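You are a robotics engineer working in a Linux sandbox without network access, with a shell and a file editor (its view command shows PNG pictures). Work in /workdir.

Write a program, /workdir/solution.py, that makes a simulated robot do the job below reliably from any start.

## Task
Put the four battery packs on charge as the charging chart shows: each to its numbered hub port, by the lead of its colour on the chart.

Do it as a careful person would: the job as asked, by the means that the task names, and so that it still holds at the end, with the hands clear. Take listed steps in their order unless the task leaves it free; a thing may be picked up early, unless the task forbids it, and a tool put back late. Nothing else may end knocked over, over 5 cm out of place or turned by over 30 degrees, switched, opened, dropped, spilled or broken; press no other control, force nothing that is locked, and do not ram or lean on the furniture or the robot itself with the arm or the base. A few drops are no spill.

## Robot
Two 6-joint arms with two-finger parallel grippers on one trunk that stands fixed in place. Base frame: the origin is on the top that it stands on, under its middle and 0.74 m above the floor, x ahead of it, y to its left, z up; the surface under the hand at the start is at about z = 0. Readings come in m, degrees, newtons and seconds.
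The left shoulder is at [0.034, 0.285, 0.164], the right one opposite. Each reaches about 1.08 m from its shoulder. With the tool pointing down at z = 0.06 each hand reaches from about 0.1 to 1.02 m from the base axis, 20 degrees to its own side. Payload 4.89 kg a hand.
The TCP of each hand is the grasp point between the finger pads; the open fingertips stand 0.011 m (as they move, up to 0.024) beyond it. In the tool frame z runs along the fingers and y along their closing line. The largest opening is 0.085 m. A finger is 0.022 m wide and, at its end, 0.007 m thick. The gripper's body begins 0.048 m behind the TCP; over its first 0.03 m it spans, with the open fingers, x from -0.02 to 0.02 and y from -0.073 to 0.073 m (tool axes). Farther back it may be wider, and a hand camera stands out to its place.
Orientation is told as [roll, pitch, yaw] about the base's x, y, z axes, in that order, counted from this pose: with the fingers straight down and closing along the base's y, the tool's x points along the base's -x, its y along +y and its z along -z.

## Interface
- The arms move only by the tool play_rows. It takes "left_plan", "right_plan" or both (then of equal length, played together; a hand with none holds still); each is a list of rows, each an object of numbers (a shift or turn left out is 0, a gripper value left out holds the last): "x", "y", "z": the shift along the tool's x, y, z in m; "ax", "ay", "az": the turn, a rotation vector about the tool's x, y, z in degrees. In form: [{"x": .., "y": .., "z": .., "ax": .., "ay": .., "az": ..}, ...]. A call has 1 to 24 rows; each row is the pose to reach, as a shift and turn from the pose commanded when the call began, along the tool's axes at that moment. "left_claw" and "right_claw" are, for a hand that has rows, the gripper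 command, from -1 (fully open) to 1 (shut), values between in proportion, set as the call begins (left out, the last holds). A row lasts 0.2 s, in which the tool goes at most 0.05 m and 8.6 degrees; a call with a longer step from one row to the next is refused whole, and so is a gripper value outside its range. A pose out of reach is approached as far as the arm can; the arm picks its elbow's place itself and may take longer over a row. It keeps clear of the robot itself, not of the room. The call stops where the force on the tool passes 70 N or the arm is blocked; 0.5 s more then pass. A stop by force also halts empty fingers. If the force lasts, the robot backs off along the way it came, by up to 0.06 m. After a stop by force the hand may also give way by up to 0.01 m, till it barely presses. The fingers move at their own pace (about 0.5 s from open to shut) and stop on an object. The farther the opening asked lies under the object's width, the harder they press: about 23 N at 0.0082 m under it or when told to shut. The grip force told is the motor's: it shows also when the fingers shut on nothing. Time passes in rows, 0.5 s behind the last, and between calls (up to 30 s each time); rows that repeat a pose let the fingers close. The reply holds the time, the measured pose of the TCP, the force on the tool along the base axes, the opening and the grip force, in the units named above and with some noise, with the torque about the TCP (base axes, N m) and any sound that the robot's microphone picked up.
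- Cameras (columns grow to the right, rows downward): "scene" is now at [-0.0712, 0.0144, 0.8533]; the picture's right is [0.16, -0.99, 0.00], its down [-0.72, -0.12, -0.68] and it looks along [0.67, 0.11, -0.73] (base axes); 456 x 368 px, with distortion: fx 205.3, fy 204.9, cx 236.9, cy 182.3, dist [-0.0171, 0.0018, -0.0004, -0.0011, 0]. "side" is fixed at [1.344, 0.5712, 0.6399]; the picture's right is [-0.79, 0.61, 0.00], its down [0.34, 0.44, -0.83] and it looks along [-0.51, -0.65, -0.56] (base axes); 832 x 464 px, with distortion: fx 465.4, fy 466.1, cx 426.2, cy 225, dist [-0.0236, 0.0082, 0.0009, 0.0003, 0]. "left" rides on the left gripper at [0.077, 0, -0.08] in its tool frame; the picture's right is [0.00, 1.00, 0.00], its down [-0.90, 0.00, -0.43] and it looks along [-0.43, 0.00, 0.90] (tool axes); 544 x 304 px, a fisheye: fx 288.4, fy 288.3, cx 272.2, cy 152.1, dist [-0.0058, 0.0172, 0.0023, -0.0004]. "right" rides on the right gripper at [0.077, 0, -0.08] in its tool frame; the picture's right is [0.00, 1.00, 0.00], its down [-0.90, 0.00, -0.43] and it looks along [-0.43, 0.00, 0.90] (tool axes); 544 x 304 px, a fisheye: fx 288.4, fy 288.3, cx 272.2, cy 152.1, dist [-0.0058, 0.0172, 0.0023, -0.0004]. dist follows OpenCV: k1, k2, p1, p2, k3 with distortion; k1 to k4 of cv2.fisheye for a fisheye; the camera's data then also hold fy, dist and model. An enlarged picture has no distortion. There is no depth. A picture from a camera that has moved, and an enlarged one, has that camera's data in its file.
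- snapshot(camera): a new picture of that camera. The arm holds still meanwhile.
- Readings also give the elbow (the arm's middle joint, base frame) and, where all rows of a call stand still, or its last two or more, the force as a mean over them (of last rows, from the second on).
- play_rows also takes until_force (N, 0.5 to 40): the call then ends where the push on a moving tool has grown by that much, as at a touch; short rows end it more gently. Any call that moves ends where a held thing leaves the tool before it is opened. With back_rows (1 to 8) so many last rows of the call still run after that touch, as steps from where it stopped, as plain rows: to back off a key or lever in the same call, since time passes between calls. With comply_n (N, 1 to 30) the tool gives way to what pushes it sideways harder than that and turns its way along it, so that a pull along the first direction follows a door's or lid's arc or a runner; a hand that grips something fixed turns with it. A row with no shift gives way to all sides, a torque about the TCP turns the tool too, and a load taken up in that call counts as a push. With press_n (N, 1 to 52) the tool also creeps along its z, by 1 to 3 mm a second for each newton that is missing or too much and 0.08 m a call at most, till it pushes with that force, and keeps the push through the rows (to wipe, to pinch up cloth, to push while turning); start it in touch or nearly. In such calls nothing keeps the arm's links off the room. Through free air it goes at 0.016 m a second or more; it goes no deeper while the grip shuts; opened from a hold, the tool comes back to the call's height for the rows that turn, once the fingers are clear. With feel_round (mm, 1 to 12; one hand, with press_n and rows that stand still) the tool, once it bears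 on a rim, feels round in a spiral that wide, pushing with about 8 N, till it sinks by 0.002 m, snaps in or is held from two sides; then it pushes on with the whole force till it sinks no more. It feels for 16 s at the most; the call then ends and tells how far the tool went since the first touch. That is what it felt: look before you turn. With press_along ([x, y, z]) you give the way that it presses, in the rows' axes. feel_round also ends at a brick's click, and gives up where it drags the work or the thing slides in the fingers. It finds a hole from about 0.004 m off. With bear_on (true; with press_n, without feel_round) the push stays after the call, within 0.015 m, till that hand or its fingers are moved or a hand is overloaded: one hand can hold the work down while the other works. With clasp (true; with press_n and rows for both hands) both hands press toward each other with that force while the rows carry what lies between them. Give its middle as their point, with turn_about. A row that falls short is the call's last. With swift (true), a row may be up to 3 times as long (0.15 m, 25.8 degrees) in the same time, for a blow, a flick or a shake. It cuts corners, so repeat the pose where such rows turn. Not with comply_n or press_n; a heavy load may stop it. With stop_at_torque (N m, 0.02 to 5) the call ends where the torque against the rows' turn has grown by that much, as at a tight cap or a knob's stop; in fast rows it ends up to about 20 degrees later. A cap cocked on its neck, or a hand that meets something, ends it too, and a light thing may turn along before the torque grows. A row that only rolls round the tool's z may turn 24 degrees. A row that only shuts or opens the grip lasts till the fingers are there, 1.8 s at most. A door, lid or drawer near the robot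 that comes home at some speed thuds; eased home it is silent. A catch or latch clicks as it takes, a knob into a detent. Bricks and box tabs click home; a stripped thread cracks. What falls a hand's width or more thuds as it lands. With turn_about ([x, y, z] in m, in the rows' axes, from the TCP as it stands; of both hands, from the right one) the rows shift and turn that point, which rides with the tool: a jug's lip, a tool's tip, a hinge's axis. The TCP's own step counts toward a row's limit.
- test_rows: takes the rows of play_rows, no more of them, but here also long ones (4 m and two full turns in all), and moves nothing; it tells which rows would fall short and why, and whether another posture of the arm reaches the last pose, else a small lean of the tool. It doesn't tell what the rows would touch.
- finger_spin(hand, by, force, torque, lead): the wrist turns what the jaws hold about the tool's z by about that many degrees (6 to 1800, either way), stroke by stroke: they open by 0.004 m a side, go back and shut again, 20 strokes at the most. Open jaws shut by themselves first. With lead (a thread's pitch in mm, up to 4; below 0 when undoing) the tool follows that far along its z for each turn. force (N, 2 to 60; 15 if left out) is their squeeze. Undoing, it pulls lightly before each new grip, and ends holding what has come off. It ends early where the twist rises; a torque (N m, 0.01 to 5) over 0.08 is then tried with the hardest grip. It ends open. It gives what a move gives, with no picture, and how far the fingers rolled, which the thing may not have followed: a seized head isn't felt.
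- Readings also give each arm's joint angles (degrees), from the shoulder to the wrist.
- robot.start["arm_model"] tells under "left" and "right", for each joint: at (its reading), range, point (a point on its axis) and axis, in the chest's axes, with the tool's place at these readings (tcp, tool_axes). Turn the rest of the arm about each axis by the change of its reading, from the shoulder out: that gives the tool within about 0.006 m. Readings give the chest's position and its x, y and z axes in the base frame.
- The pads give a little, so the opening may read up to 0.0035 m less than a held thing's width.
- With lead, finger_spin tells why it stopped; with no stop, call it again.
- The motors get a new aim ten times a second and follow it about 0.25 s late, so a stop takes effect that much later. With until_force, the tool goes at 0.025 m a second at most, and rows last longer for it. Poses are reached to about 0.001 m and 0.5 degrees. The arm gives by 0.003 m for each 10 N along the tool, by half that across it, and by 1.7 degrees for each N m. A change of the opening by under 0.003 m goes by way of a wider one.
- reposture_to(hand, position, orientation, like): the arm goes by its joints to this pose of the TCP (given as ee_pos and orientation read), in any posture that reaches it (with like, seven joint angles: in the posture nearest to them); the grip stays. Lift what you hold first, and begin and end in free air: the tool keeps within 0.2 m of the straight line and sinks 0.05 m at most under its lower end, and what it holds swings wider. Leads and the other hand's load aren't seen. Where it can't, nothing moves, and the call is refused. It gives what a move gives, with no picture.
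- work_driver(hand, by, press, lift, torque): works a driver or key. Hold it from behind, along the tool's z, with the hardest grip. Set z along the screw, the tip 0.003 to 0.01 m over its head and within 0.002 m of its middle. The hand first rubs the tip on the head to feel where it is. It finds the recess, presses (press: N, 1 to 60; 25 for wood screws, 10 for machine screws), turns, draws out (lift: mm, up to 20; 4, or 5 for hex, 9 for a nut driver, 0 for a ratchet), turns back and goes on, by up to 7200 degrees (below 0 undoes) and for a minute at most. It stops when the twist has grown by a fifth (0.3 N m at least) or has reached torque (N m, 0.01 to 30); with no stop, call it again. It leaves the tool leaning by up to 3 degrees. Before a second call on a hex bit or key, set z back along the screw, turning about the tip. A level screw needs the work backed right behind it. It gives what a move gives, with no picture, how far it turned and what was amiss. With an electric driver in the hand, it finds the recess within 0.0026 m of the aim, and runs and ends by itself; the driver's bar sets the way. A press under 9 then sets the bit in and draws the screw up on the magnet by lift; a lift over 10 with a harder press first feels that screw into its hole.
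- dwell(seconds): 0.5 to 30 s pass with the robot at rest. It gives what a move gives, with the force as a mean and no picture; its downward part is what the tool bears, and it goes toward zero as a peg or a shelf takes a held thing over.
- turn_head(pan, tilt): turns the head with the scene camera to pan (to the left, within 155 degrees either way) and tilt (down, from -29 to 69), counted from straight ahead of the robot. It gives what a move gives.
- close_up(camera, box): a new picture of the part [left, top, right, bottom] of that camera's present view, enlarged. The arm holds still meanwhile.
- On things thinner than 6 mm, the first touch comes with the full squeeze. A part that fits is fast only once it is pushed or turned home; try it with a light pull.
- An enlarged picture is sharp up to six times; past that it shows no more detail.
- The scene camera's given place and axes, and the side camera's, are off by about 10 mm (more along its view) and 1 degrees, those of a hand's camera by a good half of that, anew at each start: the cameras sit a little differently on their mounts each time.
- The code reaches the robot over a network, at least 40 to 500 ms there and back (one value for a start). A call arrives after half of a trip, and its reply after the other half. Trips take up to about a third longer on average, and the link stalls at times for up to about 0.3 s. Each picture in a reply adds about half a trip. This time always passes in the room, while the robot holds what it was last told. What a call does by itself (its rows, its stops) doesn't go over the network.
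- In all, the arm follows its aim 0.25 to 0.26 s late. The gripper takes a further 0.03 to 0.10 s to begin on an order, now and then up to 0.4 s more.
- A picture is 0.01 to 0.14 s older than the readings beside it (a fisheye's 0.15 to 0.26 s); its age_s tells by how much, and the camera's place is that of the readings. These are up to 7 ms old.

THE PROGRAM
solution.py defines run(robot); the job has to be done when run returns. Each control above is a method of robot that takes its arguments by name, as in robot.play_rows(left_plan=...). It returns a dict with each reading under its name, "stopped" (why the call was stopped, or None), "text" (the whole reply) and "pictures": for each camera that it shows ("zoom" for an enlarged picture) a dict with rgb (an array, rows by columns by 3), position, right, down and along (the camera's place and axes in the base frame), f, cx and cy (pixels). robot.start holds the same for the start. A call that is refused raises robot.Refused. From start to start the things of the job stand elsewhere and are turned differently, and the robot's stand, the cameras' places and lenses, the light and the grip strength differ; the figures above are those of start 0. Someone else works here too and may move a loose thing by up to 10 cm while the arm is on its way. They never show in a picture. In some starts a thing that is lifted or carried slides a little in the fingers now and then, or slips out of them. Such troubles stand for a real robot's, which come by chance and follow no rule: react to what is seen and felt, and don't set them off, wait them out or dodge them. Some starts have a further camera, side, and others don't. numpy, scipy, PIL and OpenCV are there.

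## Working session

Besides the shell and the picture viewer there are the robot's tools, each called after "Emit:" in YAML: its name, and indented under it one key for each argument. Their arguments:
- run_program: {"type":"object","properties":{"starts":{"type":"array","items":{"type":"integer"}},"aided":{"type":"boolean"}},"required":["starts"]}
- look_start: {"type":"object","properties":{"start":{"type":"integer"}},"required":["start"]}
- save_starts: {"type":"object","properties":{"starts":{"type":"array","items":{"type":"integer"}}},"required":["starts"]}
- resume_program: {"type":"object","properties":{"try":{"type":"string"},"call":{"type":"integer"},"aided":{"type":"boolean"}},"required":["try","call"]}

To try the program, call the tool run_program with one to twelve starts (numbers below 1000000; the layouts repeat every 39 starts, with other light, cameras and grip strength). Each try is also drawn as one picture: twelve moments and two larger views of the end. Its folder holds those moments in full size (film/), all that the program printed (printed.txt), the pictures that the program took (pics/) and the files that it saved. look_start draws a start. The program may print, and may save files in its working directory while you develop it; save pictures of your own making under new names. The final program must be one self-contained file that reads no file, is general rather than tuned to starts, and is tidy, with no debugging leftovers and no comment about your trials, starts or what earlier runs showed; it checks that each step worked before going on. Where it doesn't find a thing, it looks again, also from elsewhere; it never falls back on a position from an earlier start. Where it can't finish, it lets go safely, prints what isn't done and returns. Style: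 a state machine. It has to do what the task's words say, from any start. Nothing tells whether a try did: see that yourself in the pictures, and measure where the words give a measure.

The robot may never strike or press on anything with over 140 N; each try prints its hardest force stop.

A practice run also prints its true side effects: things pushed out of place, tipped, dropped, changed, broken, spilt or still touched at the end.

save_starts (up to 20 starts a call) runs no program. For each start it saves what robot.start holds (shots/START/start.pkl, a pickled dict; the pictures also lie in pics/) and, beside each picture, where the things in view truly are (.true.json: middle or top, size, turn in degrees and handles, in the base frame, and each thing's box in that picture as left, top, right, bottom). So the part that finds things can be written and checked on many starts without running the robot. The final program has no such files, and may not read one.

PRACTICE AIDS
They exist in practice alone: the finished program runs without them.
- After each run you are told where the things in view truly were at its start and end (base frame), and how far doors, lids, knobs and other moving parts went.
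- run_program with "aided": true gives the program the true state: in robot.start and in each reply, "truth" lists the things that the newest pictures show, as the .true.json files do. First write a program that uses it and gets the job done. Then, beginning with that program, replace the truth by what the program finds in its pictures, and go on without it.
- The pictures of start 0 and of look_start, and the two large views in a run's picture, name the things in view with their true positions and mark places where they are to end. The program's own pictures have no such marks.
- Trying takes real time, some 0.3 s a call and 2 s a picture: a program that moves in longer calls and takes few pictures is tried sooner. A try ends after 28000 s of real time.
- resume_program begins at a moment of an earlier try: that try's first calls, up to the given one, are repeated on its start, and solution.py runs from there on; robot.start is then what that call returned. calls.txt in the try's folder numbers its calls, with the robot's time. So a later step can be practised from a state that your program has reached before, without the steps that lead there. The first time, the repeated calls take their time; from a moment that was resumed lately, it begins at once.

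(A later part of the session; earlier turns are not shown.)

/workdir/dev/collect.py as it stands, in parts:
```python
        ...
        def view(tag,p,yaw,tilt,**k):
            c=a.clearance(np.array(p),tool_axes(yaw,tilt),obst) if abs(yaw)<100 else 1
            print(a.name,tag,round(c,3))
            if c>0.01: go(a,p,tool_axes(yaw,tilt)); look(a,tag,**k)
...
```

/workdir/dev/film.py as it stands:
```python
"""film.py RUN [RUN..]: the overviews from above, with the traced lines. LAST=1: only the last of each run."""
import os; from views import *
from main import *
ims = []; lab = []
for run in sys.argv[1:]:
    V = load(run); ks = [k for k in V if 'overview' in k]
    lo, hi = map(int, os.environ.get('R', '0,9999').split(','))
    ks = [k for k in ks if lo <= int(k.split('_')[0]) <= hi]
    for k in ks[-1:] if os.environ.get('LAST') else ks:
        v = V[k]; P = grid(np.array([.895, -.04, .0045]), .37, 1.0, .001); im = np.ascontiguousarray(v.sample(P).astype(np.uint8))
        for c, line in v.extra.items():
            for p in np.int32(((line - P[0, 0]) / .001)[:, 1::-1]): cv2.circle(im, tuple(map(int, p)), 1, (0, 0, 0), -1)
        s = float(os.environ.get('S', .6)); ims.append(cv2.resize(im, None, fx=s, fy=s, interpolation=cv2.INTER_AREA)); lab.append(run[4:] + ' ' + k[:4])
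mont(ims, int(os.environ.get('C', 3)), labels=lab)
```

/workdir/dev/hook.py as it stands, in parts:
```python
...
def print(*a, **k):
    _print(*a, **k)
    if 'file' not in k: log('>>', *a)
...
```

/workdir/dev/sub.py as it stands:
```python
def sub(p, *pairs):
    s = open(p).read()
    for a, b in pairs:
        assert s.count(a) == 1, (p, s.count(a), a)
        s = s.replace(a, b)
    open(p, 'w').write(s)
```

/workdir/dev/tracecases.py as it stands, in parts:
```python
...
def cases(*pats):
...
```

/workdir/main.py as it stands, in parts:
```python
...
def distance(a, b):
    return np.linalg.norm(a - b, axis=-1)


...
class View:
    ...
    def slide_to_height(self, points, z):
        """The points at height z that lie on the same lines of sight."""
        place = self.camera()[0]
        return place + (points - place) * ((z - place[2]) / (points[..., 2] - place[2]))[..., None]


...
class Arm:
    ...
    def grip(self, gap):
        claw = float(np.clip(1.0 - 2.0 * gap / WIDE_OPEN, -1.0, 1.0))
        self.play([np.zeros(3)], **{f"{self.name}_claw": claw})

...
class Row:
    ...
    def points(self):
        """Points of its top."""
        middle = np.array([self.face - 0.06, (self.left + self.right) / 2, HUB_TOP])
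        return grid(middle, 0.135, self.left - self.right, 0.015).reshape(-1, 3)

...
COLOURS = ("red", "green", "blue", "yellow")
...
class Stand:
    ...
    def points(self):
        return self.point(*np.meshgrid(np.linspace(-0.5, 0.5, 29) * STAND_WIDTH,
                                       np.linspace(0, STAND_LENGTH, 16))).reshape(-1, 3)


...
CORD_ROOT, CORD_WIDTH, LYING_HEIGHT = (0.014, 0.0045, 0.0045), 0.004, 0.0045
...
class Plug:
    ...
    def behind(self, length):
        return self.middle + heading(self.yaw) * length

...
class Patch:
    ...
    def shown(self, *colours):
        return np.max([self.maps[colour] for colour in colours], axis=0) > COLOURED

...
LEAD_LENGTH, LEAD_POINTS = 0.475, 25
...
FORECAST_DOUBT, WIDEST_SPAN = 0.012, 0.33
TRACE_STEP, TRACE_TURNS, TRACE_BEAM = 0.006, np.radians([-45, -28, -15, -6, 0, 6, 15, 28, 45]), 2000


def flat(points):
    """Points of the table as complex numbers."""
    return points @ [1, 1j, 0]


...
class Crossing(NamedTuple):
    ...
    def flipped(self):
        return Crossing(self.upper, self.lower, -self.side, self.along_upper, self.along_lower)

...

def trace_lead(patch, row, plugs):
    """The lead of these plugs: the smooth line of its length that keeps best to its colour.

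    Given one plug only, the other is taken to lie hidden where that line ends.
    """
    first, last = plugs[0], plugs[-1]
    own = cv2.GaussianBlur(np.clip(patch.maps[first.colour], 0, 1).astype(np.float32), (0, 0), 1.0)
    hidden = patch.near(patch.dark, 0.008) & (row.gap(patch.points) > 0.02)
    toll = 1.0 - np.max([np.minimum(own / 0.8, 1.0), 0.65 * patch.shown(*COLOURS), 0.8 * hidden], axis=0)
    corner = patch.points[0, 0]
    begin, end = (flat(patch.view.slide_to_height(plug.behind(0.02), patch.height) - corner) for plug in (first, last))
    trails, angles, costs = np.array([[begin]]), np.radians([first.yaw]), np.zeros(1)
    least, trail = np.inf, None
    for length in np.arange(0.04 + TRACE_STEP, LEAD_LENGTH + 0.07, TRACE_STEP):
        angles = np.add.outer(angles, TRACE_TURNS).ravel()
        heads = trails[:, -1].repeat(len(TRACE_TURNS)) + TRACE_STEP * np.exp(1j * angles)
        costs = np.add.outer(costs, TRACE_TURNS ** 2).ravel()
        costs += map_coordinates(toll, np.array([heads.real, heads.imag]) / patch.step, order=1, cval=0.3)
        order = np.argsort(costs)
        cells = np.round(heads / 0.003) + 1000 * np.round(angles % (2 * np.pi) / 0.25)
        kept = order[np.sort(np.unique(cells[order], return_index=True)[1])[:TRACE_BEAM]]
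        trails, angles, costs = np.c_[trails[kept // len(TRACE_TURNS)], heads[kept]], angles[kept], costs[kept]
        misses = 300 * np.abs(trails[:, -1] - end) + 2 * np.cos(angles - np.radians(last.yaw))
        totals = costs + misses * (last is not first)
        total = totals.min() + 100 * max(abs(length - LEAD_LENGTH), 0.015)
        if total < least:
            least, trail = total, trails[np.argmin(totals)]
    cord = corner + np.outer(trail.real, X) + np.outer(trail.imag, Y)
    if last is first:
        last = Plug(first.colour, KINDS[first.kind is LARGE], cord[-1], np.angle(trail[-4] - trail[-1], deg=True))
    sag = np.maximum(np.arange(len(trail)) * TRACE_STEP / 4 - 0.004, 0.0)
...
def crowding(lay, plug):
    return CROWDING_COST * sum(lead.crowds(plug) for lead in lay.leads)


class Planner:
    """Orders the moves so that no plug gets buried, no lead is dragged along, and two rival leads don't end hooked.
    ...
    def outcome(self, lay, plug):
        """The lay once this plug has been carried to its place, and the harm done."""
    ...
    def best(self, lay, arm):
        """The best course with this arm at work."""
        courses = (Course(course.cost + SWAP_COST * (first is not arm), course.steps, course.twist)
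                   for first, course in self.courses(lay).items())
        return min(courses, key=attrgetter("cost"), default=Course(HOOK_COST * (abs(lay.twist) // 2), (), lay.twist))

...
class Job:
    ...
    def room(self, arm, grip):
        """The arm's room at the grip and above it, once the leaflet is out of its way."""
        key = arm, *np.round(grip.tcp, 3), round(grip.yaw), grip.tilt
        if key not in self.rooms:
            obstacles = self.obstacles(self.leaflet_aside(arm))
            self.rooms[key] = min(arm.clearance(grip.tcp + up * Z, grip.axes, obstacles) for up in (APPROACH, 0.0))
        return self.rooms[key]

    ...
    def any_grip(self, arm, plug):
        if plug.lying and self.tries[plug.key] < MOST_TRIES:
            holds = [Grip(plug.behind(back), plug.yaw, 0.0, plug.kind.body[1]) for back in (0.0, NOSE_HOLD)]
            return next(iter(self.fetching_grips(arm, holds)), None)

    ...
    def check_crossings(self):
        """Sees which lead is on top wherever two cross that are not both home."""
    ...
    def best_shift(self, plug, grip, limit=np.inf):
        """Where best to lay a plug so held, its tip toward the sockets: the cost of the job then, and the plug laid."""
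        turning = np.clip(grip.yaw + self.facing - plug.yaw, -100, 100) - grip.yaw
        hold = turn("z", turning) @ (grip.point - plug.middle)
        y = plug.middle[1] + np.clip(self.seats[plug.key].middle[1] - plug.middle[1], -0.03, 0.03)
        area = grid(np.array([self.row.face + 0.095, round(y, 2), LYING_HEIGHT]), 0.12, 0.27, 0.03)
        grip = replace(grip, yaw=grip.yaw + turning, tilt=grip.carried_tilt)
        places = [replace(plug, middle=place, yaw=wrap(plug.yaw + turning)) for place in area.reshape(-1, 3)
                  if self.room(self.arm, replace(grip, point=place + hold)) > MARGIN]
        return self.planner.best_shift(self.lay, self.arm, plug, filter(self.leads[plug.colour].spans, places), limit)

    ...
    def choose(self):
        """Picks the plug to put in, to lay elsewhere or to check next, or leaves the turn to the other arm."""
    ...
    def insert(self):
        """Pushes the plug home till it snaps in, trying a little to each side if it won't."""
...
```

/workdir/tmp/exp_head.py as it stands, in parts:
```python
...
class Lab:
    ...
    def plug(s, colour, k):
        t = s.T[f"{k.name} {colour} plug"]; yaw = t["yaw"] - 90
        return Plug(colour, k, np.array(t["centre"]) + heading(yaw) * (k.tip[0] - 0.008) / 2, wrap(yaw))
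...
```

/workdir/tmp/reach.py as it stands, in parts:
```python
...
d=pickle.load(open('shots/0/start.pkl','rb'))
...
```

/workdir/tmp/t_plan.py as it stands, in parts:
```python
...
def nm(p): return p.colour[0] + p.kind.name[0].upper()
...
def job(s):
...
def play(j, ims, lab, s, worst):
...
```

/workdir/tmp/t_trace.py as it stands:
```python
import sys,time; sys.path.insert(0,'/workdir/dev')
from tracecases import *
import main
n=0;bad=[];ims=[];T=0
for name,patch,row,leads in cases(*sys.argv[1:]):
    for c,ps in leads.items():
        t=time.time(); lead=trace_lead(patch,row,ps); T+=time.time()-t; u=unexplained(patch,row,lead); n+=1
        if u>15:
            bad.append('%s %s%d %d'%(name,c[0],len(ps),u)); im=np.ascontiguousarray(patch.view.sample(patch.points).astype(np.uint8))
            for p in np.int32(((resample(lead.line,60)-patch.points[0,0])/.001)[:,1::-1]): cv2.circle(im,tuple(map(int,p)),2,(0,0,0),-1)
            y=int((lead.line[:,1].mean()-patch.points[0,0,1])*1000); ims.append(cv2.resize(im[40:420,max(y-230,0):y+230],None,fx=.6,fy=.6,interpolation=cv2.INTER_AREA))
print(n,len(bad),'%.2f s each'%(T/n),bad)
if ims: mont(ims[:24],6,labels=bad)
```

View /workdir/tmp/a.png

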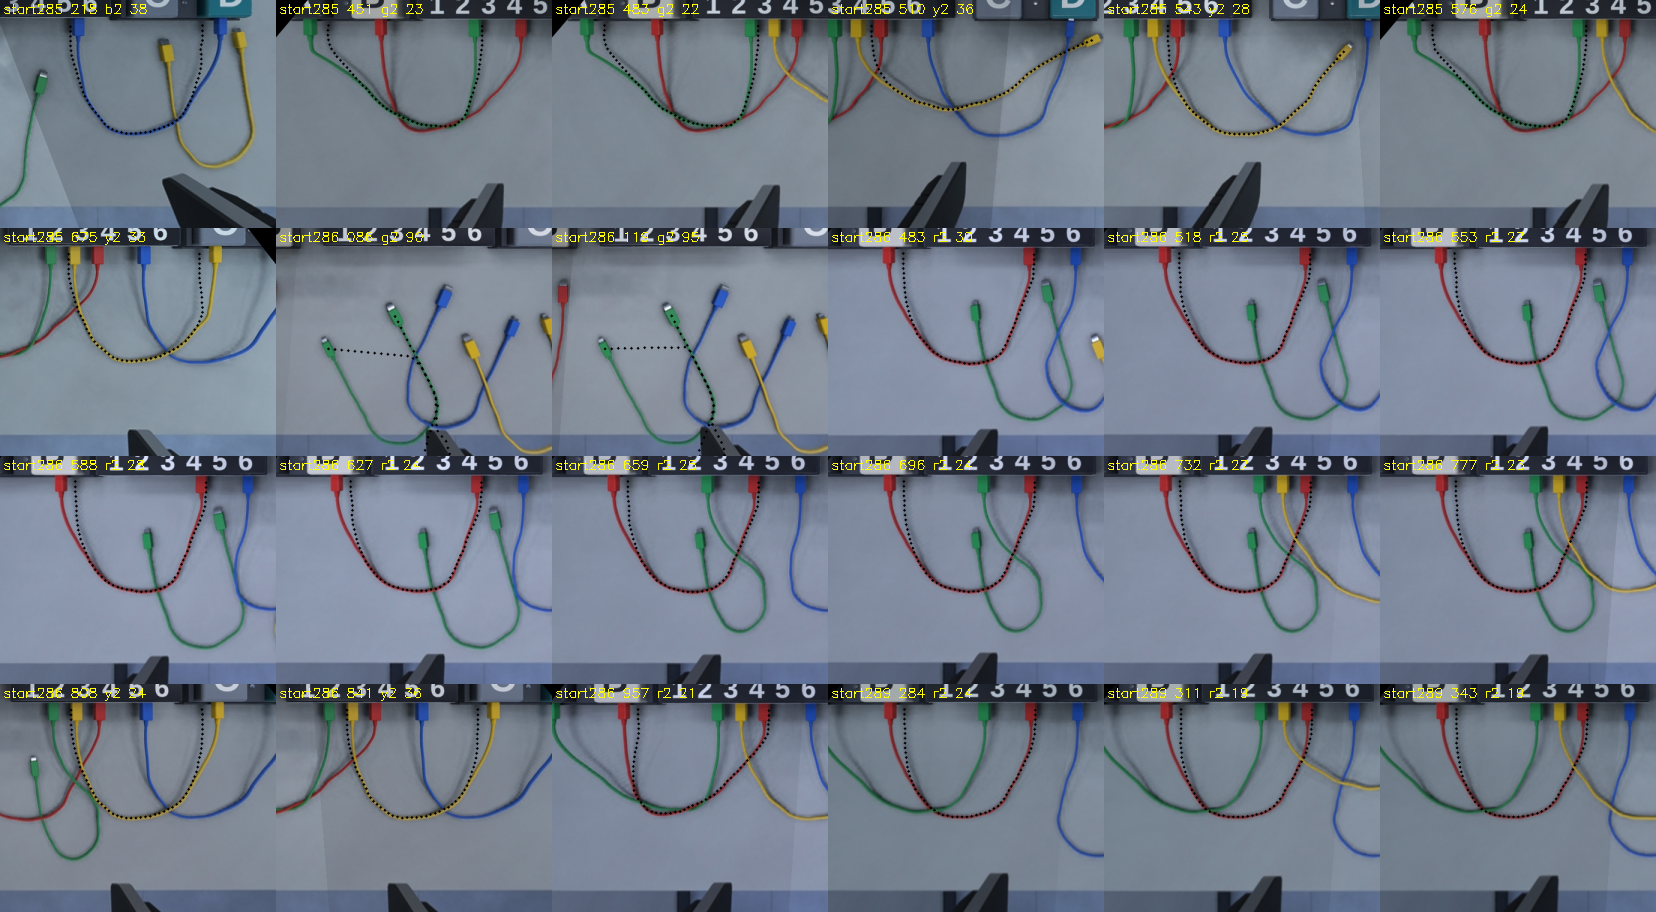

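```bash
cd /workdir && export OMP_NUM_THREADS=1 OPENBLAS_NUM_THREADS=1 && python - <<'E'
import sys; sys.path.insert(0,'dev')
from sub import sub
sub('src/e_leads.py',
('''def trace_lead(patch, row, plugs):
''','''def tolls_ahead(patch, toll, end):
    """For each pixel, the least toll that a trace has still to pay on its way to the end."""
    ahead = np.float32(distance(patch.points, end) * MISS_TOLL)
    stride = cv2.getStructuringElement(cv2.MORPH_ELLIPSE, (2 * round(TRACE_STEP / patch.step) + 1,) * 2)
    for _ in range(round(LEAD_LENGTH / TRACE_STEP)):
        ahead = np.minimum(ahead, cv2.erode(ahead + toll, stride))
    return ahead


def trace_lead(patch, row, plugs):
'''),
('''TRACE_STEP, TRACE_TURNS, TRACE_BEAM = 0.006, np.radians([-45, -28, -15, -6, 0, 6, 15, 28, 45]), 2000
''','''TRACE_STEP, TRACE_TURNS, TRACE_BEAM = 0.006, np.radians([-45, -28, -15, -6, 0, 6, 15, 28, 45]), 2000
MISS_TOLL = 300           # for each metre by which a trace misses its last plug
'''),
('''    toll = 1.0 - np.max([np.minimum(own / 0.8, 1.0), 0.65 * patch.shown(*COLOURS), 0.8 * hidden], axis=0)
    corner = patch.points[0, 0]
    begin, end = (flat(patch.view.slide_to_height(plug.behind(0.02), patch.height) - corner) for plug in (first, last))
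    trails, angles, costs = np.array([[begin]]), np.radians([first.yaw]), np.zeros(1)
''','''    toll = 1 - np.float32([np.minimum(own / 0.65, 1.0), 0.65 * patch.shown(*COLOURS), 0.7 * hidden]).max(axis=0)
    corner = patch.points[0, 0]
    begin, end = (patch.view.slide_to_height(plug.behind(0.02), patch.height) for plug in (first, last))
    ahead = np.zeros_like(toll) if last is first else tolls_ahead(patch, toll, end)
    trails, angles, costs = np.array([[flat(begin - corner)]]), np.radians([first.yaw]), np.zeros(1)
'''),
('''        costs = np.add.outer(costs, TRACE_TURNS ** 2).ravel()
        costs += map_coordinates(toll, np.array([heads.real, heads.imag]) / patch.step, order=1, cval=0.3)
        order = np.argsort(costs)
''','''        pixels = np.array([heads.real, heads.imag]) / patch.step
        costs = np.add.outer(costs, TRACE_TURNS ** 2).ravel() + map_coordinates(toll, pixels, order=1, cval=0.4)
        order = np.argsort(costs + map_coordinates(ahead, pixels, order=1, mode="nearest"))
'''),
('''        misses = 300 * np.abs(trails[:, -1] - end) + 2''','''        misses = MISS_TOLL * np.abs(trails[:, -1] - flat(end - corner)) + 2'''))
E
cat src/*.py > main.py; sed -i 's/u>15/u>46/' tmp/t_trace.py
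(python tmp/t_trace.py 038 > tmp/o1.txt; cp tmp/a.png tmp/b.png) & sleep 20; python tmp/t_trace.py 040 > tmp/o2.txt; wait; cat tmp/o1.txt tmp/o2.txt
```

```text
352 1 0.58 s each ['start292 310 g2 57']
405 1 0.57 s each ['start442 729 y2 51']
```

View /workdir/tmp/a.png

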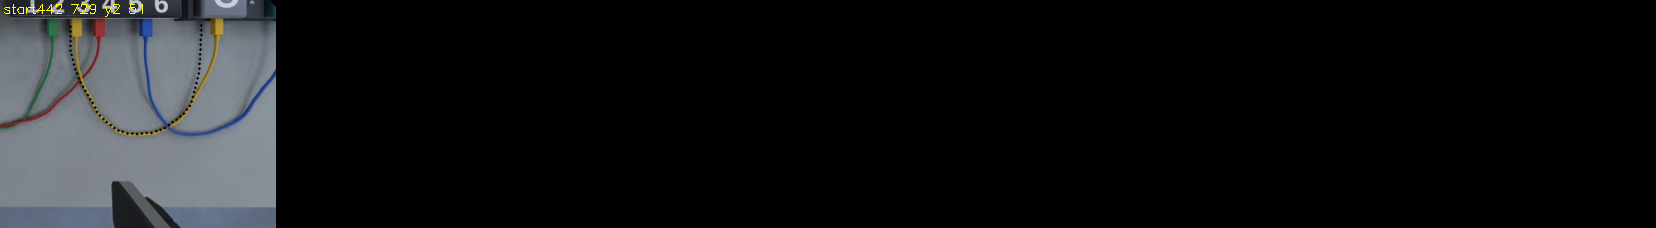

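```bash
cd /workdir && cat tmp/t_plan.py; grep -n "^class Arm" -A40 src/a_base.py | head -70; grep -n "^def grid" -A8 src/*.py
```

```text
import sys, time, itertools; sys.path.insert(0,'/workdir/dev')
from views import *
from main import *
from lean import R
from reach import layout
np.set_printoptions(precision=3, suppress=True)
def nm(p): return p.colour[0] + p.kind.name[0].upper()
def ushape(a, b):
    t = np.linspace(0, 1, 60)[:, None] 
    best = None
    for k in np.arange(.05, .25, .004):
        p, q = a.behind(k), b.behind(k); r = distance(p, q) * .62
        c = (1 - t) ** 3 * p + 3 * t * (1 - t) ** 2 * (p + r * heading(a.yaw)) + 3 * t * t * (1 - t) * (q + r * heading(b.yaw)) + t ** 3 * q
        c = np.vstack([a.middle, c, b.middle]); e = abs(distance(c[1:], c[:-1]).sum() - .475)
        if best is None or e < best[0]: best = e, c
    return Lead((replace(a, match=.9), replace(b, match=.9)), resample(best[1], 25))
def job(s):
    hy, chart, plugs = layout(s); j = Job(R(s)); j.chart = chart
    j.leaflet = Stand(np.array([.235, hy, .262]), 180.)
    j.labels = {d: np.array([.71, hy + port_offset(d), .06]) for d in DIGITS}
    j.labels.update({l: np.array([.6955, hy + o, .041]) for l, o in zip('ABCD', (-.31, -.2, .2, .31))})
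    j.plan = dict(green=('A', '2'), red=('B', '4'), yellow=('C', '3'), blue=('D', '6'))
    def swap(): j.arm, j.other = j.other, j.arm
    j.swap_arms = swap; j.assign_sockets()
    j.leads = {c: ushape(plugs[c, LARGE], plugs[c, SMALL]) for c in COLOURS if (c, LARGE) in plugs and (c, SMALL) in plugs}
    return j
def draw(j):
    im = np.full((190, 500, 3), 200, np.uint8); col = dict(red=(220, 30, 30), green=(20, 150, 50), blue=(30, 60, 220), yellow=(230, 190, 0))
    px = lambda c: np.int32(((c - [.72, j.hub[1] - .5, 0]) / .002)[:, 1::-1]).copy()
    for c, l in j.leads.items():
        cv2.polylines(im, [px(l.line)], False, col[c], 2)
        for p in l.plugs: cv2.polylines(im, [px(np.array([p.behind(-.012), p.behind(.012)]))], False, col[c], 7 if p.kind is LARGE else 5)
    for pr in j.lay.crossings:
        for x in pr: cv2.circle(im, tuple(map(int, px(j.leads[x.upper].place(x.along_upper)[None])[0])), 4, col[x.upper], -1)
    return im
def play(j, ims, lab, s, worst):
    out = []
    for n in range(24):
        t = time.time(); st = j.choose().__name__; worst.append(time.time() - t)
        if st in ('tidy_up', 'inspect_socket'): break
        if st == 'make_room': out.append('|'); continue
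        cr = crowding(j.lay, j.plug); goal = j.goal
        if goal.home and (cr > 2 or not j.direct_grip(j.arm, j.plug)): goal = j.best_shift(j.plug, j.any_grip(j.arm, j.plug))[1]
        ims.append(draw(j)); lab.append('%d %s' % (s, nm(j.plug)))
        lay, harm = j.planner.outcome(j.lay, goal)
        j.leads = {l.colour: replace(l, doubt=0.0) if l.doubt else l for l in lay.leads}; j.setbacks = 0
        j.lay = Lay(tuple(j.leads.values()), lay.crossings, lay.twist)
        if goal.home: j.latched.add(goal.key)
        out.append(nm(j.plug) + ('' if goal.home else '>') + ('(%.1f)' % (cr + harm) if cr + harm > .5 else ''))
    ims.append(draw(j)); lab.append('end')
    return out
if __name__ == '__main__':
    ims = []; lab = []
    for s in map(int, sys.argv[1].split(',')):
        j = job(s)
        if len(j.leads) < 4: print(s, 'incomplete'); continue
        X0 = [a.crossings(b) for a, b in combinations(j.leads.values(), 2)]; n = sum(map(len, X0))
        for flips in list(itertools.product((0, 1), repeat=n))[:int(sys.argv[2]) if len(sys.argv) > 2 else 8]:
            j = job(s); it = iter(flips); t0 = time.time(); worst = []
            pairs = tuple(frozenset(x.flipped() if next(it) else x for x in xs) for xs in X0)
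            tw = sum(twist_of(p) for p, (a, b) in zip(pairs, combinations(j.leads, 2)) if {a, b} == j.rivals)
            j.lay = Lay(tuple(j.leads.values()), pairs, tw)
            head = ' '.join('%s/%s' % (x.upper[0], x.lower[0]) for p in pairs for x in p) + ' W%+d:' % tw
            out = play(j, ims, lab, s, worst)
            print(s, head, ' '.join(out), 'W%+d' % j.lay.twist, '%.0fs worst %.1f' % (time.time() - t0, max(worst)), flush=True)
    mont(ims[:48], 4, labels=lab)
163:class Arm:
164-    def __init__(self, link, name):
165-        self.link, self.name = link, name
166-        self.side = 1 if name == "left" else -1
167-        self.mount = np.zeros(6)
168-        start = link.robot.start
169-        model, chest = start["arm_model"][name], np.array(start["chest position"])
170-        self.lens = start["pictures"][name]
171-        self.rest = np.radians(model["at"])[JOINTS]
172-        self.limits = np.radians(model["range"])[JOINTS]
173-        self.pivots = np.array(model["point"])[JOINTS] + chest
174-        self.hinges = np.array(model["axis"])[JOINTS]
175-        self.hinges /= np.linalg.norm(self.hinges, axis=1, keepdims=True)
176-        self.rest_tcp, self.rest_axes = model["tcp"] + chest, np.array(model["tool_axes"]).T
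177-
178-    def reading(self, what):
179-        return np.array(self.link.readings[f"{self.name}_{what}"])
180-
181-    @property
182-    def tcp(self):
183-        return self.reading("ee_pos")
184-
185-    @property
186-    def axes(self):
187-        return turn("xyz", self.reading("orientation")) @ FINGERS_DOWN
188-
189-    @property
190-    def gap(self):
191-        return float(self.reading("finger_gap"))
192-
193-    def forward(self, angles):
194-        """The tool's place and axes, and each joint's pivot and hinge, at these joint angles."""
195-        rotation, shift, pivots, hinges = np.eye(3), np.zeros(3), [], []
196-        steps = Rotation.from_rotvec(self.hinges * (angles - self.rest)[:, None]).as_matrix()
197-        for pivot, hinge, step in zip(self.pivots, self.hinges, steps):
198-            pivots.append(rotation @ pivot + shift)
199-            hinges.append(rotation @ hinge)
200-            shift = shift + rotation @ (pivot - step @ pivot)
201-            rotation = rotation @ step
202-        return rotation @ self.rest_tcp + shift, rotation @ self.rest_axes, np.array(pivots), np.array(hinges)
203-
src/a_base.py:82:def grid(centre, rows, columns, step, down=X, right=Y):
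src/a_base.py-83-    """The points of a flat patch, rows by columns in size, as the pixels of a picture."""
src/a_base.py-84-    a, b = ((np.arange(n) - (n - 1) / 2) * step for n in (round(rows / step), round(columns / step)))
src/a_base.py-85-    return centre + a[:, None, None] * down + b[None, :, None] * right
src/a_base.py-86-
src/a_base.py-87-
src/a_base.py-88-# ---------------------------------------------------------------- cameras
src/a_base.py-89-
src/a_base.py-90-CAMERA_PLACE = np.array([0.077, 0.0, -0.08])
```

```bash
cd /workdir && export OMP_NUM_THREADS=1 && R=0,440 S=.55 python dev/film.py 040_start520
```

```text
(no output)
```

View /workdir/tmp/a.png

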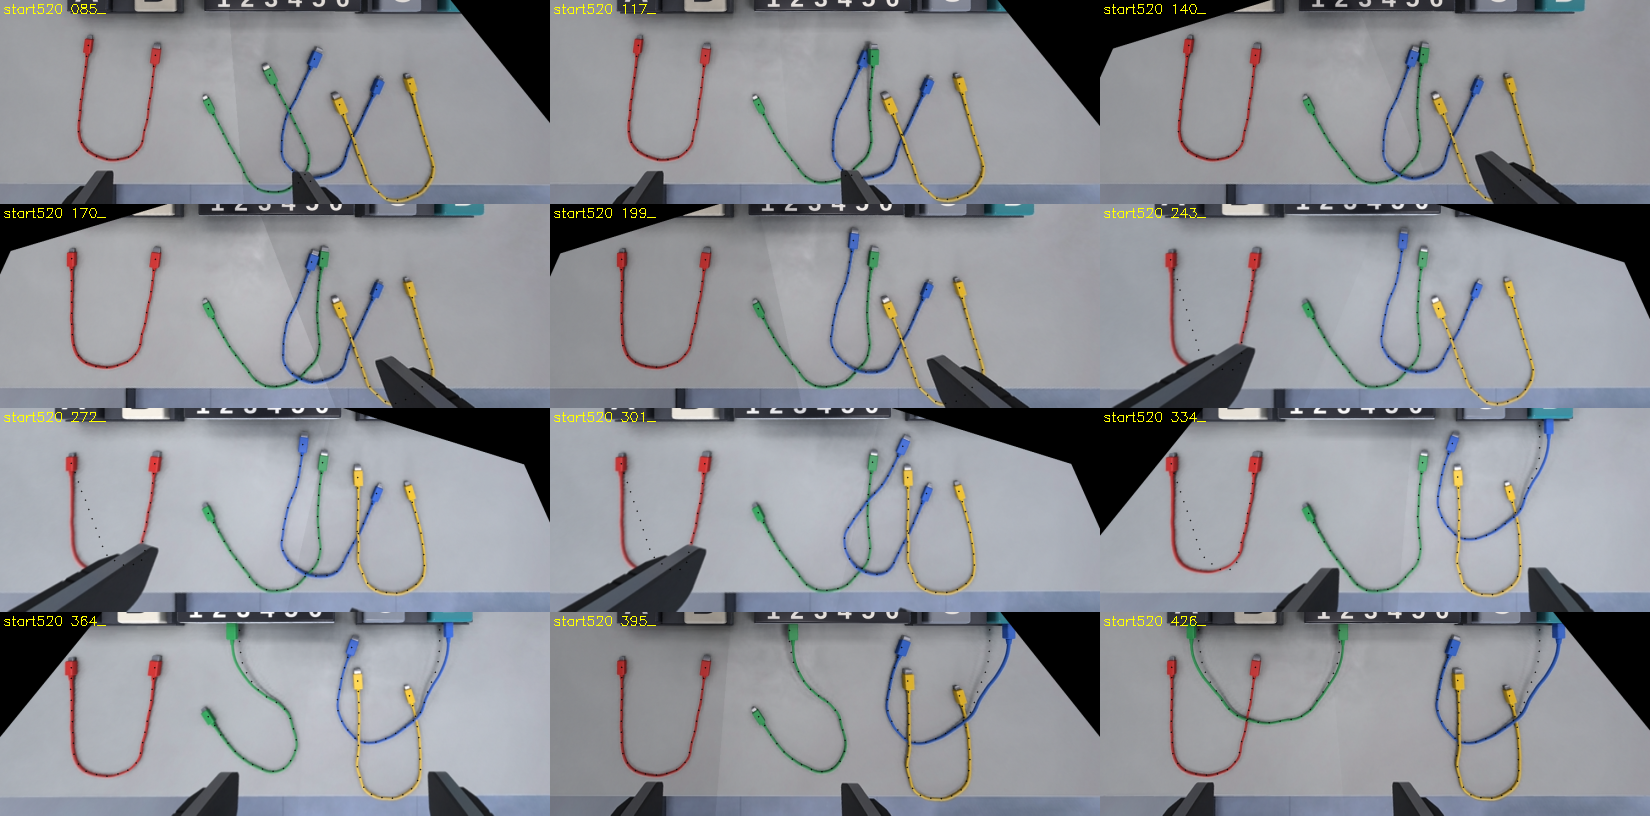

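```bash
cd /workdir && export OMP_NUM_THREADS=1 OPENBLAS_NUM_THREADS=1 && ls shots | wc -l; mkdir -p tmp/wide && sed 's/LYING_HEIGHT\]), 0.12, 0.27, 0.03)/LYING_HEIGHT]), 0.12, 0.39, 0.03)/' main.py > tmp/wide/main.py && diff main.py tmp/wide/main.py; 
(timeout 560 python tmp/t_plan.py 13 8 > tmp/o1.txt 2>&1) & (timeout 560 python -c "
import sys; sys.path.insert(0,'/workdir/tmp/wide'); import main; print(main.__file__)
import runpy; sys.argv=['x','13','8']; runpy.run_path('/workdir/tmp/t_plan.py',run_name='__main__')" > tmp/o2.txt 2>&1); wait; cat tmp/o1.txt tmp/o2.txt
```

```text
40
1430c1430
<         area = grid(np.array([self.row.face + 0.095, round(y, 2), LYING_HEIGHT]), 0.12, 0.27, 0.03)
---
>         area = grid(np.array([self.row.face + 0.095, round(y, 2), LYING_HEIGHT]), 0.12, 0.39, 0.03)
13 b/g b/g y/b W+0: rS> gL>(0.9) | yL> yS bL | gL gS rL rS(1.1) | bS(1.5) yL(1.2) W+0 34s worst 9.5
13 b/g b/g b/y W+0: rS> | yL>(0.6) bL yS bS | gL gS rL(0.5) rS(1.1) | yL(2.4) W+0 26s worst 6.9
13 g/b b/g y/b W-2: bL>(0.8) rS> gL gS bL rL(0.5) rS(1.1) | yL> yS bS(1.5) yL(1.2) W+0 28s worst 7.6
13 g/b b/g b/y W-2: bL>(0.8) rS> gL gS bL rL(0.5) rS(1.1) | yL>(0.5) yS bS yL(2.4) W+0 31s worst 9.1
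13 g/b b/g y/b W+2: gL>(0.7) gS>(0.8) rL rS | yL> bL>(4.0) gL bL bS> yL yS bS(0.7) | gS(1.2) W+0 38s worst 8.2
13 g/b b/g b/y W+2: gL>(1.1) bL>(3.3) gS> rL rS | yS bS yL> gL bL(0.7) | gS(1.2) | yL(1.2) W+0 35s worst 8.9
13 g/b g/b y/b W+0: rS> gL gS rL(0.5) rS(1.1) | yL> yS bL bS(1.5) yL(1.2) W+0 23s worst 8.5
13 g/b g/b b/y W+0: rS> gL gS rL(0.5) rS(1.1) | yL>(0.6) bL yS bS yL(2.4) W+0 25s worst 9.3
/workdir/tmp/wide/main.py
13 b/g b/g y/b W+0: rS> gL>(0.9) | yL> yS bL | gL gS rL rS(1.1) | bS(1.5) yL(1.2) W+0 40s worst 12.0
13 b/g b/g b/y W+0: rS> | yL>(0.6) bL yS bS | gL gS rL(0.5) rS(1.1) | yL(2.4) W+0 30s worst 9.5
13 g/b b/g y/b W-2: bL> rS> gL> gS bL gL rL(0.7) rS(1.2) | yL> bS>(0.6) yL yS bS(0.8) W+0 43s worst 9.8
13 g/b b/g b/y W-2: bL> rS> gL> gS bL gL rL(0.7) rS(1.2) | yL> yS bS yL(2.4) W+0 45s worst 9.0
13 b/g g/b y/b W+2: gL>(0.7) rS> | yL> bS>(1.3) bL> gL bL(0.7) bS yL yS | gS rL(0.6) rS(1.1) W+0 63s worst 17.1
13 b/g g/b b/y W+2: gL>(1.1) bL>(3.3) gS> rL rS | yS bS yL> gL bL(0.7) | gS(1.2) | yL(1.2) W+0 45s worst 9.9
13 g/b g/b y/b W+0: rS> gL gS rL(0.5) rS(1.1) | yL> yS bL bS(1.5) yL(1.2) W+0 30s worst 10.7
13 g/b g/b b/y W+0: rS> gL gS rL(0.5) rS(1.1) | yL>(0.6) bL yS bS yL(2.4) W+0 35s worst 11.7
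```

```bash
cd /workdir && export OMP_NUM_THREADS=1 OPENBLAS_NUM_THREADS=1 && cat > tmp/t_first.py <<'E'
import sys,time
if sys.argv[1]=='wide': sys.path.insert(0,'/workdir/tmp/wide'); import main
sys.path[:0]=['/workdir/dev','/workdir/tmp']
from tracecases import *
from t_plan import job,nm,play
for run in sys.argv[2:]:
    name,patch,row,leads=next(cases(run)); j=job(13)
    j.leads={c:trace_lead(patch,row,ps) for c,ps in sorted(leads.items())}
    def right(x):
        if {x.lower,x.upper}=={'blue','green'}:
            g=x.along_lower if x.lower=='green' else x.along_upper
            top='green' if g<.12 else 'blue'
        else: top='yellow'
        return x if x.upper==top else x.flipped()
    j.as_it_lies=right; j.check_crossings()
    X=['%s/%s%+d@%.2f,%.2f'%(x.upper[0],x.lower[0],x.side,x.along_upper,x.along_lower) for p in j.lay.crossings for x in p]
    t=time.time(); j.choose(); print(name,X,'W',j.lay.twist,j.plug and nm(j.plug),j.goal and j.goal.middle,'%.1f s'%(time.time()-t),flush=True)
    w=[]; print('    ',' '.join(play(j,[],[],13,w)),'W',j.lay.twist,'worst %.0f'%max(w),flush=True)
E
R="040_start364 040_start403 040_start442 040_start481 040_start520 040_start559 038_start325 038_start286"
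(timeout 570 python tmp/t_first.py narrow $R > tmp/o1.txt 2>&1) & timeout 570 python tmp/t_first.py wide $R > tmp/o2.txt 2>&1; wait; cat tmp/o1.txt; echo; cat tmp/o2.txt
```

```text
start364 085 ['b/g+1@0.24,0.20', 'g/b+1@0.07,0.10', 'y/b-1@0.06,0.37'] W 2 gL [0.81  0.04  0.004] 9.5 s
     gL>(0.7) gS>(0.8) rL rS | yL> bL>(3.3) bS(1.4) gL yS(1.1) bL yL(1.2) | gS(1.2) W 0 worst 7
start403 086 ['b/g+1@0.24,0.20', 'g/b+1@0.07,0.11', 'y/b-1@0.06,0.37'] W 2 gL [0.81  0.04  0.004] 10.2 s
     gL>(0.7) gS>(0.8) rL rS | yL> yS bL>(3.3) bS>(1.2) gL bL(0.6) bS yL(1.2) | gS(1.2) W 0 worst 7
start442 084 ['b/g+1@0.24,0.20', 'g/b+1@0.07,0.10', 'y/b-1@0.06,0.37'] W 2 gL [0.81  0.04  0.004] 9.4 s
     gL>(0.7) gS>(0.8) rL rS | yL> bL>(3.3) yS bS(1.9) gL bL yL(1.1) | gS(1.2) W 0 worst 7
start481 087 ['b/g+1@0.24,0.21', 'g/b+1@0.07,0.10', 'y/b-1@0.07,0.37'] W 2 gL [0.81  0.04  0.004] 11.2 s
     gL>(0.7) gS>(0.8) rL bL>(3.3) rS | yL> bS(1.4) gL yS(1.1) bL yL(1.2) | gS(1.2) W 0 worst 7
start520 085 ['b/g+1@0.24,0.21', 'g/b+1@0.07,0.10', 'y/b-1@0.07,0.37'] W 2 gL [0.81  0.04  0.004] 11.1 s
     gL>(0.7) gS>(0.8) rL rS | yL> bL>(3.3) yS bS(2.0) gL bL yL(1.2) | gS(1.2) W 0 worst 6
start559 086 ['b/g+1@0.24,0.20', 'g/b+1@0.07,0.11', 'y/b-1@0.07,0.37'] W 2 gL [0.81  0.04  0.004] 8.5 s
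     gL>(0.7) gS>(0.8) rL rS | yL> bL>(3.3) bS>(1.6) yS gL yL bS bL | gS(1.2) W 0 worst 7
start325 086 ['g/b+1@0.07,0.10', 'b/g+1@0.23,0.21', 'y/b-1@0.07,0.37'] W 2 gL [0.81  0.04  0.004] 10.2 s
     gL>(0.7) gS>(0.8) rL rS | yL> bL>(3.3) yS bS(2.0) gL bL yL(1.2) | gS(1.2) W 0 worst 6
start286 086 ['g/b+1@0.07,0.10', 'b/g+1@0.24,0.20', 'y/b-1@0.07,0.37'] W 2 gL [0.81  0.04  0.004] 8.0 s
     gL>(0.7) gS>(0.8) rL bL>(3.3) rS | yL> yS bS(1.9) gL bL yL(1.2) | gS(1.2) W 0 worst 7

start364 085 ['g/b+1@0.07,0.10', 'b/g+1@0.24,0.20', 'y/b-1@0.06,0.37'] W 2 gL [0.81  0.04  0.004] 10.3 s
     gL>(0.7) gS>(0.5) rL bL>(3.3) rS | yL> bS(1.4) gL yS(1.1) bL yL(1.2) | gS(1.2) W 0 worst 8
start403 086 ['g/b+1@0.07,0.11', 'b/g+1@0.24,0.20', 'y/b-1@0.06,0.37'] W 2 gL [0.81  0.04  0.004] 11.8 s
     gL>(0.7) gS>(0.6) rL bL>(3.3) rS | yL> yS bS(1.9) gL bL yL(1.2) | gS(1.2) W 0 worst 7
start442 084 ['b/g+1@0.24,0.20', 'g/b+1@0.07,0.10', 'y/b-1@0.06,0.37'] W 2 gL [0.81  0.04  0.004] 10.5 s
     gL>(0.7) rS> | yL> bS>(1.2) bL> gL bL(0.6) bS yL yS(0.6) | gS rL(0.6) rS(1.1) W 0 worst 20
start481 087 ['g/b+1@0.07,0.10', 'b/g+1@0.24,0.21', 'y/b-1@0.07,0.37'] W 2 gL [0.81  0.04  0.004] 11.4 s
     gL>(0.7) gS>(0.6) rL bL>(3.3) rS | yL> bS(1.4) gL yS(1.1) bL yL(1.2) | gS(1.2) W 0 worst 8
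start520 085 ['g/b+1@0.07,0.10', 'b/g+1@0.24,0.21', 'y/b-1@0.07,0.37'] W 2 gL [0.81  0.04  0.004] 9.0 s
     gL>(0.7) gS>(0.6) rL bL>(3.3) rS | yL> yS bS(2.0) gL bL yL(1.2) | gS(1.2) W 0 worst 7
start559 086 ['g/b+1@0.07,0.11', 'b/g+1@0.24,0.20', 'y/b-1@0.07,0.37'] W 2 gL [0.81  0.04  0.004] 10.2 s
     gL>(0.7) gS>(0.6) rL bL>(3.3) rS | yL> bS>(1.6) yS gL yL bS bL | gS(1.2) W 0 worst 7
start325 086 ['g/b+1@0.07,0.10', 'b/g+1@0.23,0.21', 'y/b-1@0.07,0.37'] W 2 gL [0.81  0.04  0.004] 8.8 s
     gL>(0.7) bL>(3.3) gS> rL rS | yL> yS bS(2.0) gL bL yL(1.2) | gS(1.2) W 0 worst 7
start286 086 ['g/b+1@0.07,0.10', 'b/g+1@0.24,0.20', 'y/b-1@0.07,0.37'] W 2 gL [0.81  0.04  0.004] 10.4 s
     gL>(0.7) gS>(0.6) rL bL>(3.3) rS | yL> yS bS(1.9) gL bL yL(1.2) | gS(1.2) W 0 worst 7
```

```bash
cd /workdir && export OMP_NUM_THREADS=1 OPENBLAS_NUM_THREADS=1 && sed -n '1,/j.as_it_lies=right/p' tmp/t_first.py > tmp/t_first2.py && cat >> tmp/t_first2.py <<'E'
    j.planner=P=Planner(j.seats,j.rivals,j.effort); plug=j.leads['green'].plugs[0]; grip=j.any_grip(j.arm,plug)
    for x in (.78,.81,.84):
        for y in (.04,.07,.10):
            laid=replace(plug,middle=np.array([x,y,LYING_HEIGHT]),yaw=0.); after,harm=P.outcome(j.lay,laid); c=P.best(after,j.arm)
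            print(x,y,'room %.3f'%j.room(j.arm,replace(grip,point=laid.middle,yaw=0,tilt=grip.carried_tilt)),'harm %.1f crowd %.1f W%d course %.1f'%(harm,crowding(after,laid),after.twist,c.cost),' '.join('%s%s%s' % (nm(s.plug), s.arm.name[0] if s.arm else '?', '(%.1f)' % s.hardship if s.hardship > .3 else '') for s in c.steps),c.twist)
E
python tmp/t_first2.py wide 040_start520
```

```text
0.78 0.04 room 0.016 harm 1.1 crowd 3.0 W1 course 16.9 yLl(3.4) ySl(0.3) bSl(3.0) bLl(2.9) gSr(1.5) gLr(3.2) rLr(0.4) rSr(2.7) 1
0.78 0.07 room 0.016 harm 1.2 crowd 0.0 W1 course 24.1 gLr(0.7) gSr(6.2) rLr(0.9) rSr(2.9) yLl(3.0) ySl(0.3) bSl(2.9) bLl 2
0.78 0.1 room 0.012 harm 1.4 crowd 0.0 W1 course 24.1 bLl ySl yLl(7.4) bSl(4.0) gLl(1.2) gSr rLr(0.9) rSr(2.9) 2
0.81 0.04 room 0.016 harm 0.7 crowd 3.0 W1 course 17.2 rLr(0.4) rSr(0.4) yLl(3.3) ySl(0.3) bSl(3.1) bLl(2.8) gLl(4.2) gSr(4.1) 1
0.81 0.07 room 0.007 harm 0.8 crowd 0.0 W1 course 24.6 rLr(0.4) rSr(0.4) bLl(0.4) gLl(6.1) yLl(3.0) ySl(0.3) bSl(3.3) gSr(4.1) 2
0.81 0.1 room -0.015 harm 0.9 crowd 0.0 W1 course 24.1 rLr(0.4) rSr(0.4) bLl ySl yLl(7.4) bSl(4.0) gLl(1.2) gSr(4.1) 2
0.84 0.04 room -0.005 harm 0.5 crowd 3.0 W1 course 17.3 rLr(0.4) rSr(0.4) yLl(3.3) ySl(0.3) bSl(3.3) bLl(2.8) gLl(4.2) gSr(4.1) 1
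0.84 0.07 room -0.028 harm 0.5 crowd 0.0 W1 course 22.0 yLl(6.0) ySl(0.3) bSl(2.9) gSr(4.5) bLr(1.8) gLl(3.2) rLr(0.3) rSr(2.7) 0
0.84 0.1 room -0.057 harm 0.6 crowd 0.0 W1 course 23.5 ySl yLl(7.4) bSl(3.5) gSr(4.5) bLr(1.4) gLl(3.2) rLr(0.4) rSr(2.7) 0
```

```bash
cd /workdir && cat runs/036_start292/printed.txt; for f in runs/0{33,38,40}_*/log.txt; do awk -v f=$f '/^\[/{s=$3" "$4} /tight|MOVE|leant/{print substr(f,6,13), s, $0}' $f; done | cut -c1-190 | head -30; grep -n "def clearance" -A32 src/a_base.py; grep -n "def move" -A32 src/a_base.py
```

```text
chart: pack A by the green lead to port 2, pack B by the red lead to port 4, pack C by the yellow lead to port 3, pack D by the blue lead to port 6
lift: the right arm met something
all packs are on charge as the chart shows
033_start150/ inspect left       ! 436 play_rows  ['the left upper arm leant on something, up to 7 N']
033_start150/ inspect left       ! 437 play_rows  ['the left upper arm leant on something, up to 5 N']
033_start150/ inspect left       MOVE [ 0.8117 -0.0226  0.2035] -> [ 0.8151 -0.0892  0.115 ] yaw -0.0 now [ 0.8119 -0.0214  0.2017] [-0.1827 -0.0998  0.0987] time_s: 718.7 left_ee_pos: [0.81
038_start292/ lift right       tight 439 [ 0.9182 -0.305   0.0256] [ 0.953  -0.2984  0.0266] [40. 32. 23. 15.  6.]
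204:    def clearance(self, tcp, axes, obstacles):
205-        """The room between the arm's links and the obstacle points; far below zero if out of reach."""
206-        angles = self.rest.copy()
207-        angles[-1] += self.side * np.radians(tool_yaw(axes) - tool_yaw(self.rest_axes))
208-        for _ in range(25):
209-            place, rotation, pivots, hinges = self.forward(angles)
210-            error = np.r_[tcp - place, 0.3 * Rotation.from_matrix(axes @ rotation.T).as_rotvec()]
211-            if np.linalg.norm(error) < 3e-4:
212-                break
213-            jacobian = np.vstack([np.cross(hinges, place - pivots).T, 0.3 * hinges.T])
214-            step = jacobian.T @ np.linalg.solve(jacobian @ jacobian.T + 1e-4 * np.eye(6), error)
215-            angles = np.clip(angles + step * min(1.0, 0.3 / np.abs(step).max()), *self.limits.T)
216-        else:
217-            return -1.0
218-        shoulder, elbow, wrist = pivots[1:4]
219-        upper_end = elbow + hinges[1] * ((shoulder - elbow) @ hinges[1])
220-        back, camera = ELBOW_SETBACK * unit(shoulder - upper_end), tcp + axes @ CAMERA_PLACE
221-        links = [(shoulder, shoulder, SHOULDER_RADIUS), (shoulder, upper_end, UPPER_ARM_RADIUS),
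222-                 (upper_end + back + ELBOW_OVERHANG * unit(upper_end - elbow), elbow + back, ELBOW_RADIUS),
223-                 (elbow, wrist, FOREARM_RADIUS), (camera, camera, CAMERA_RADIUS)]
224-        return min(segment_distance(obstacles, a, b).min() - radius for a, b, radius in links)
225-
226-    def play(self, rows, **options):
227-        plan = [dict(zip(("x", "y", "z", "ax", "ay", "az"), map(float, row))) for row in rows]
228-        return self.link.call("play_rows", **{f"{self.name}_plan": plan}, **options)
229-
230-    def rows_to(self, tcp, axes, pace):
231-        """The rows of the straight way to a pose, by pace a row."""
232-        begin, shift = self.axes, self.axes.T @ (tcp - self.tcp)
233-        swing = 20 * np.linalg.norm(turn_between(begin, axes_between(begin, axes, 0.05)))
234-        count = int(max(np.linalg.norm(shift) / pace, swing / ROW_TURN)) + 1
235-        return [np.r_[shift * share, turn_between(begin, axes_between(begin, axes, share))]
236-                for share in np.arange(1, count + 1) / count]
238:    def move(self, tcp, axes=None, pace=ROW_SHIFT):
239-        """Goes straight to a pose, and back again if the arm meets something on the way."""
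240-        axes = self.axes if axes is None else axes
241-        for _ in range(len(self.rows_to(tcp, axes, pace)) // MOST_ROWS + 2):
242-            begin, free, rows = (self.tcp, self.axes), not self.link.leaning, self.rows_to(tcp, axes, pace)
243-            stopped = self.play(rows[:MOST_ROWS])["stopped"]
244-            if free and self.link.leaning:
245-                self.play(self.rows_to(*begin, ROW_SHIFT)[:MOST_ROWS])
246-                raise Contact(f"the {self.name} arm met something")
247-            if stopped:
248-                raise Trouble(stopped)
249-            if distance(self.tcp, tcp) < 0.008 and np.linalg.norm(turn_between(self.axes, axes)) < 4:
250-                return
251-        raise Trouble(f"the {self.name} hand fell short of its aim")
252-
253-    def settle(self, tcp, axes, within=0.0006):
254-        """Goes to a pose and corrects it while it is measurably off."""
255-        for _ in range(4):
256-            self.move(tcp, axes, pace=0.02)
257-            if distance(self.tcp, tcp) < within:
258-                return
259-
260-    def push(self, shift, force, pace=0.002):
261-        """Goes by shift till the push has grown by force, and stops pressing there; tells whether it has."""
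262-        goal, count = self.tcp + shift, min(int(np.linalg.norm(shift) / pace) + 1, MOST_ROWS)
263-        reply = self.play([self.axes.T @ shift * (i + 1) / count for i in range(count)], until_force=force)
264-        if not reply["stopped"] and distance(self.tcp, goal) > 0.002:
265-            self.play([self.axes.T @ (self.tcp - goal)])
266-        return bool(reply["stopped"])
267-
268-    def grip(self, gap):
269-        claw = float(np.clip(1.0 - 2.0 * gap / WIDE_OPEN, -1.0, 1.0))
270-        self.play([np.zeros(3)], **{f"{self.name}_claw": claw})
```

```bash
cd /workdir && ls runs/036_start292; grep -n -i -E "touch|back" runs/036_start292/calls.txt | head -5 | cut -c1-400; head -3 runs/036_start292/calls.txt | cut -c1-300
```

```text
calls.txt
film.png
printed.txt
solution.py
1 1.1 s play_rows
2 2.1 s play_rows
3 3.1 s play_rows
```

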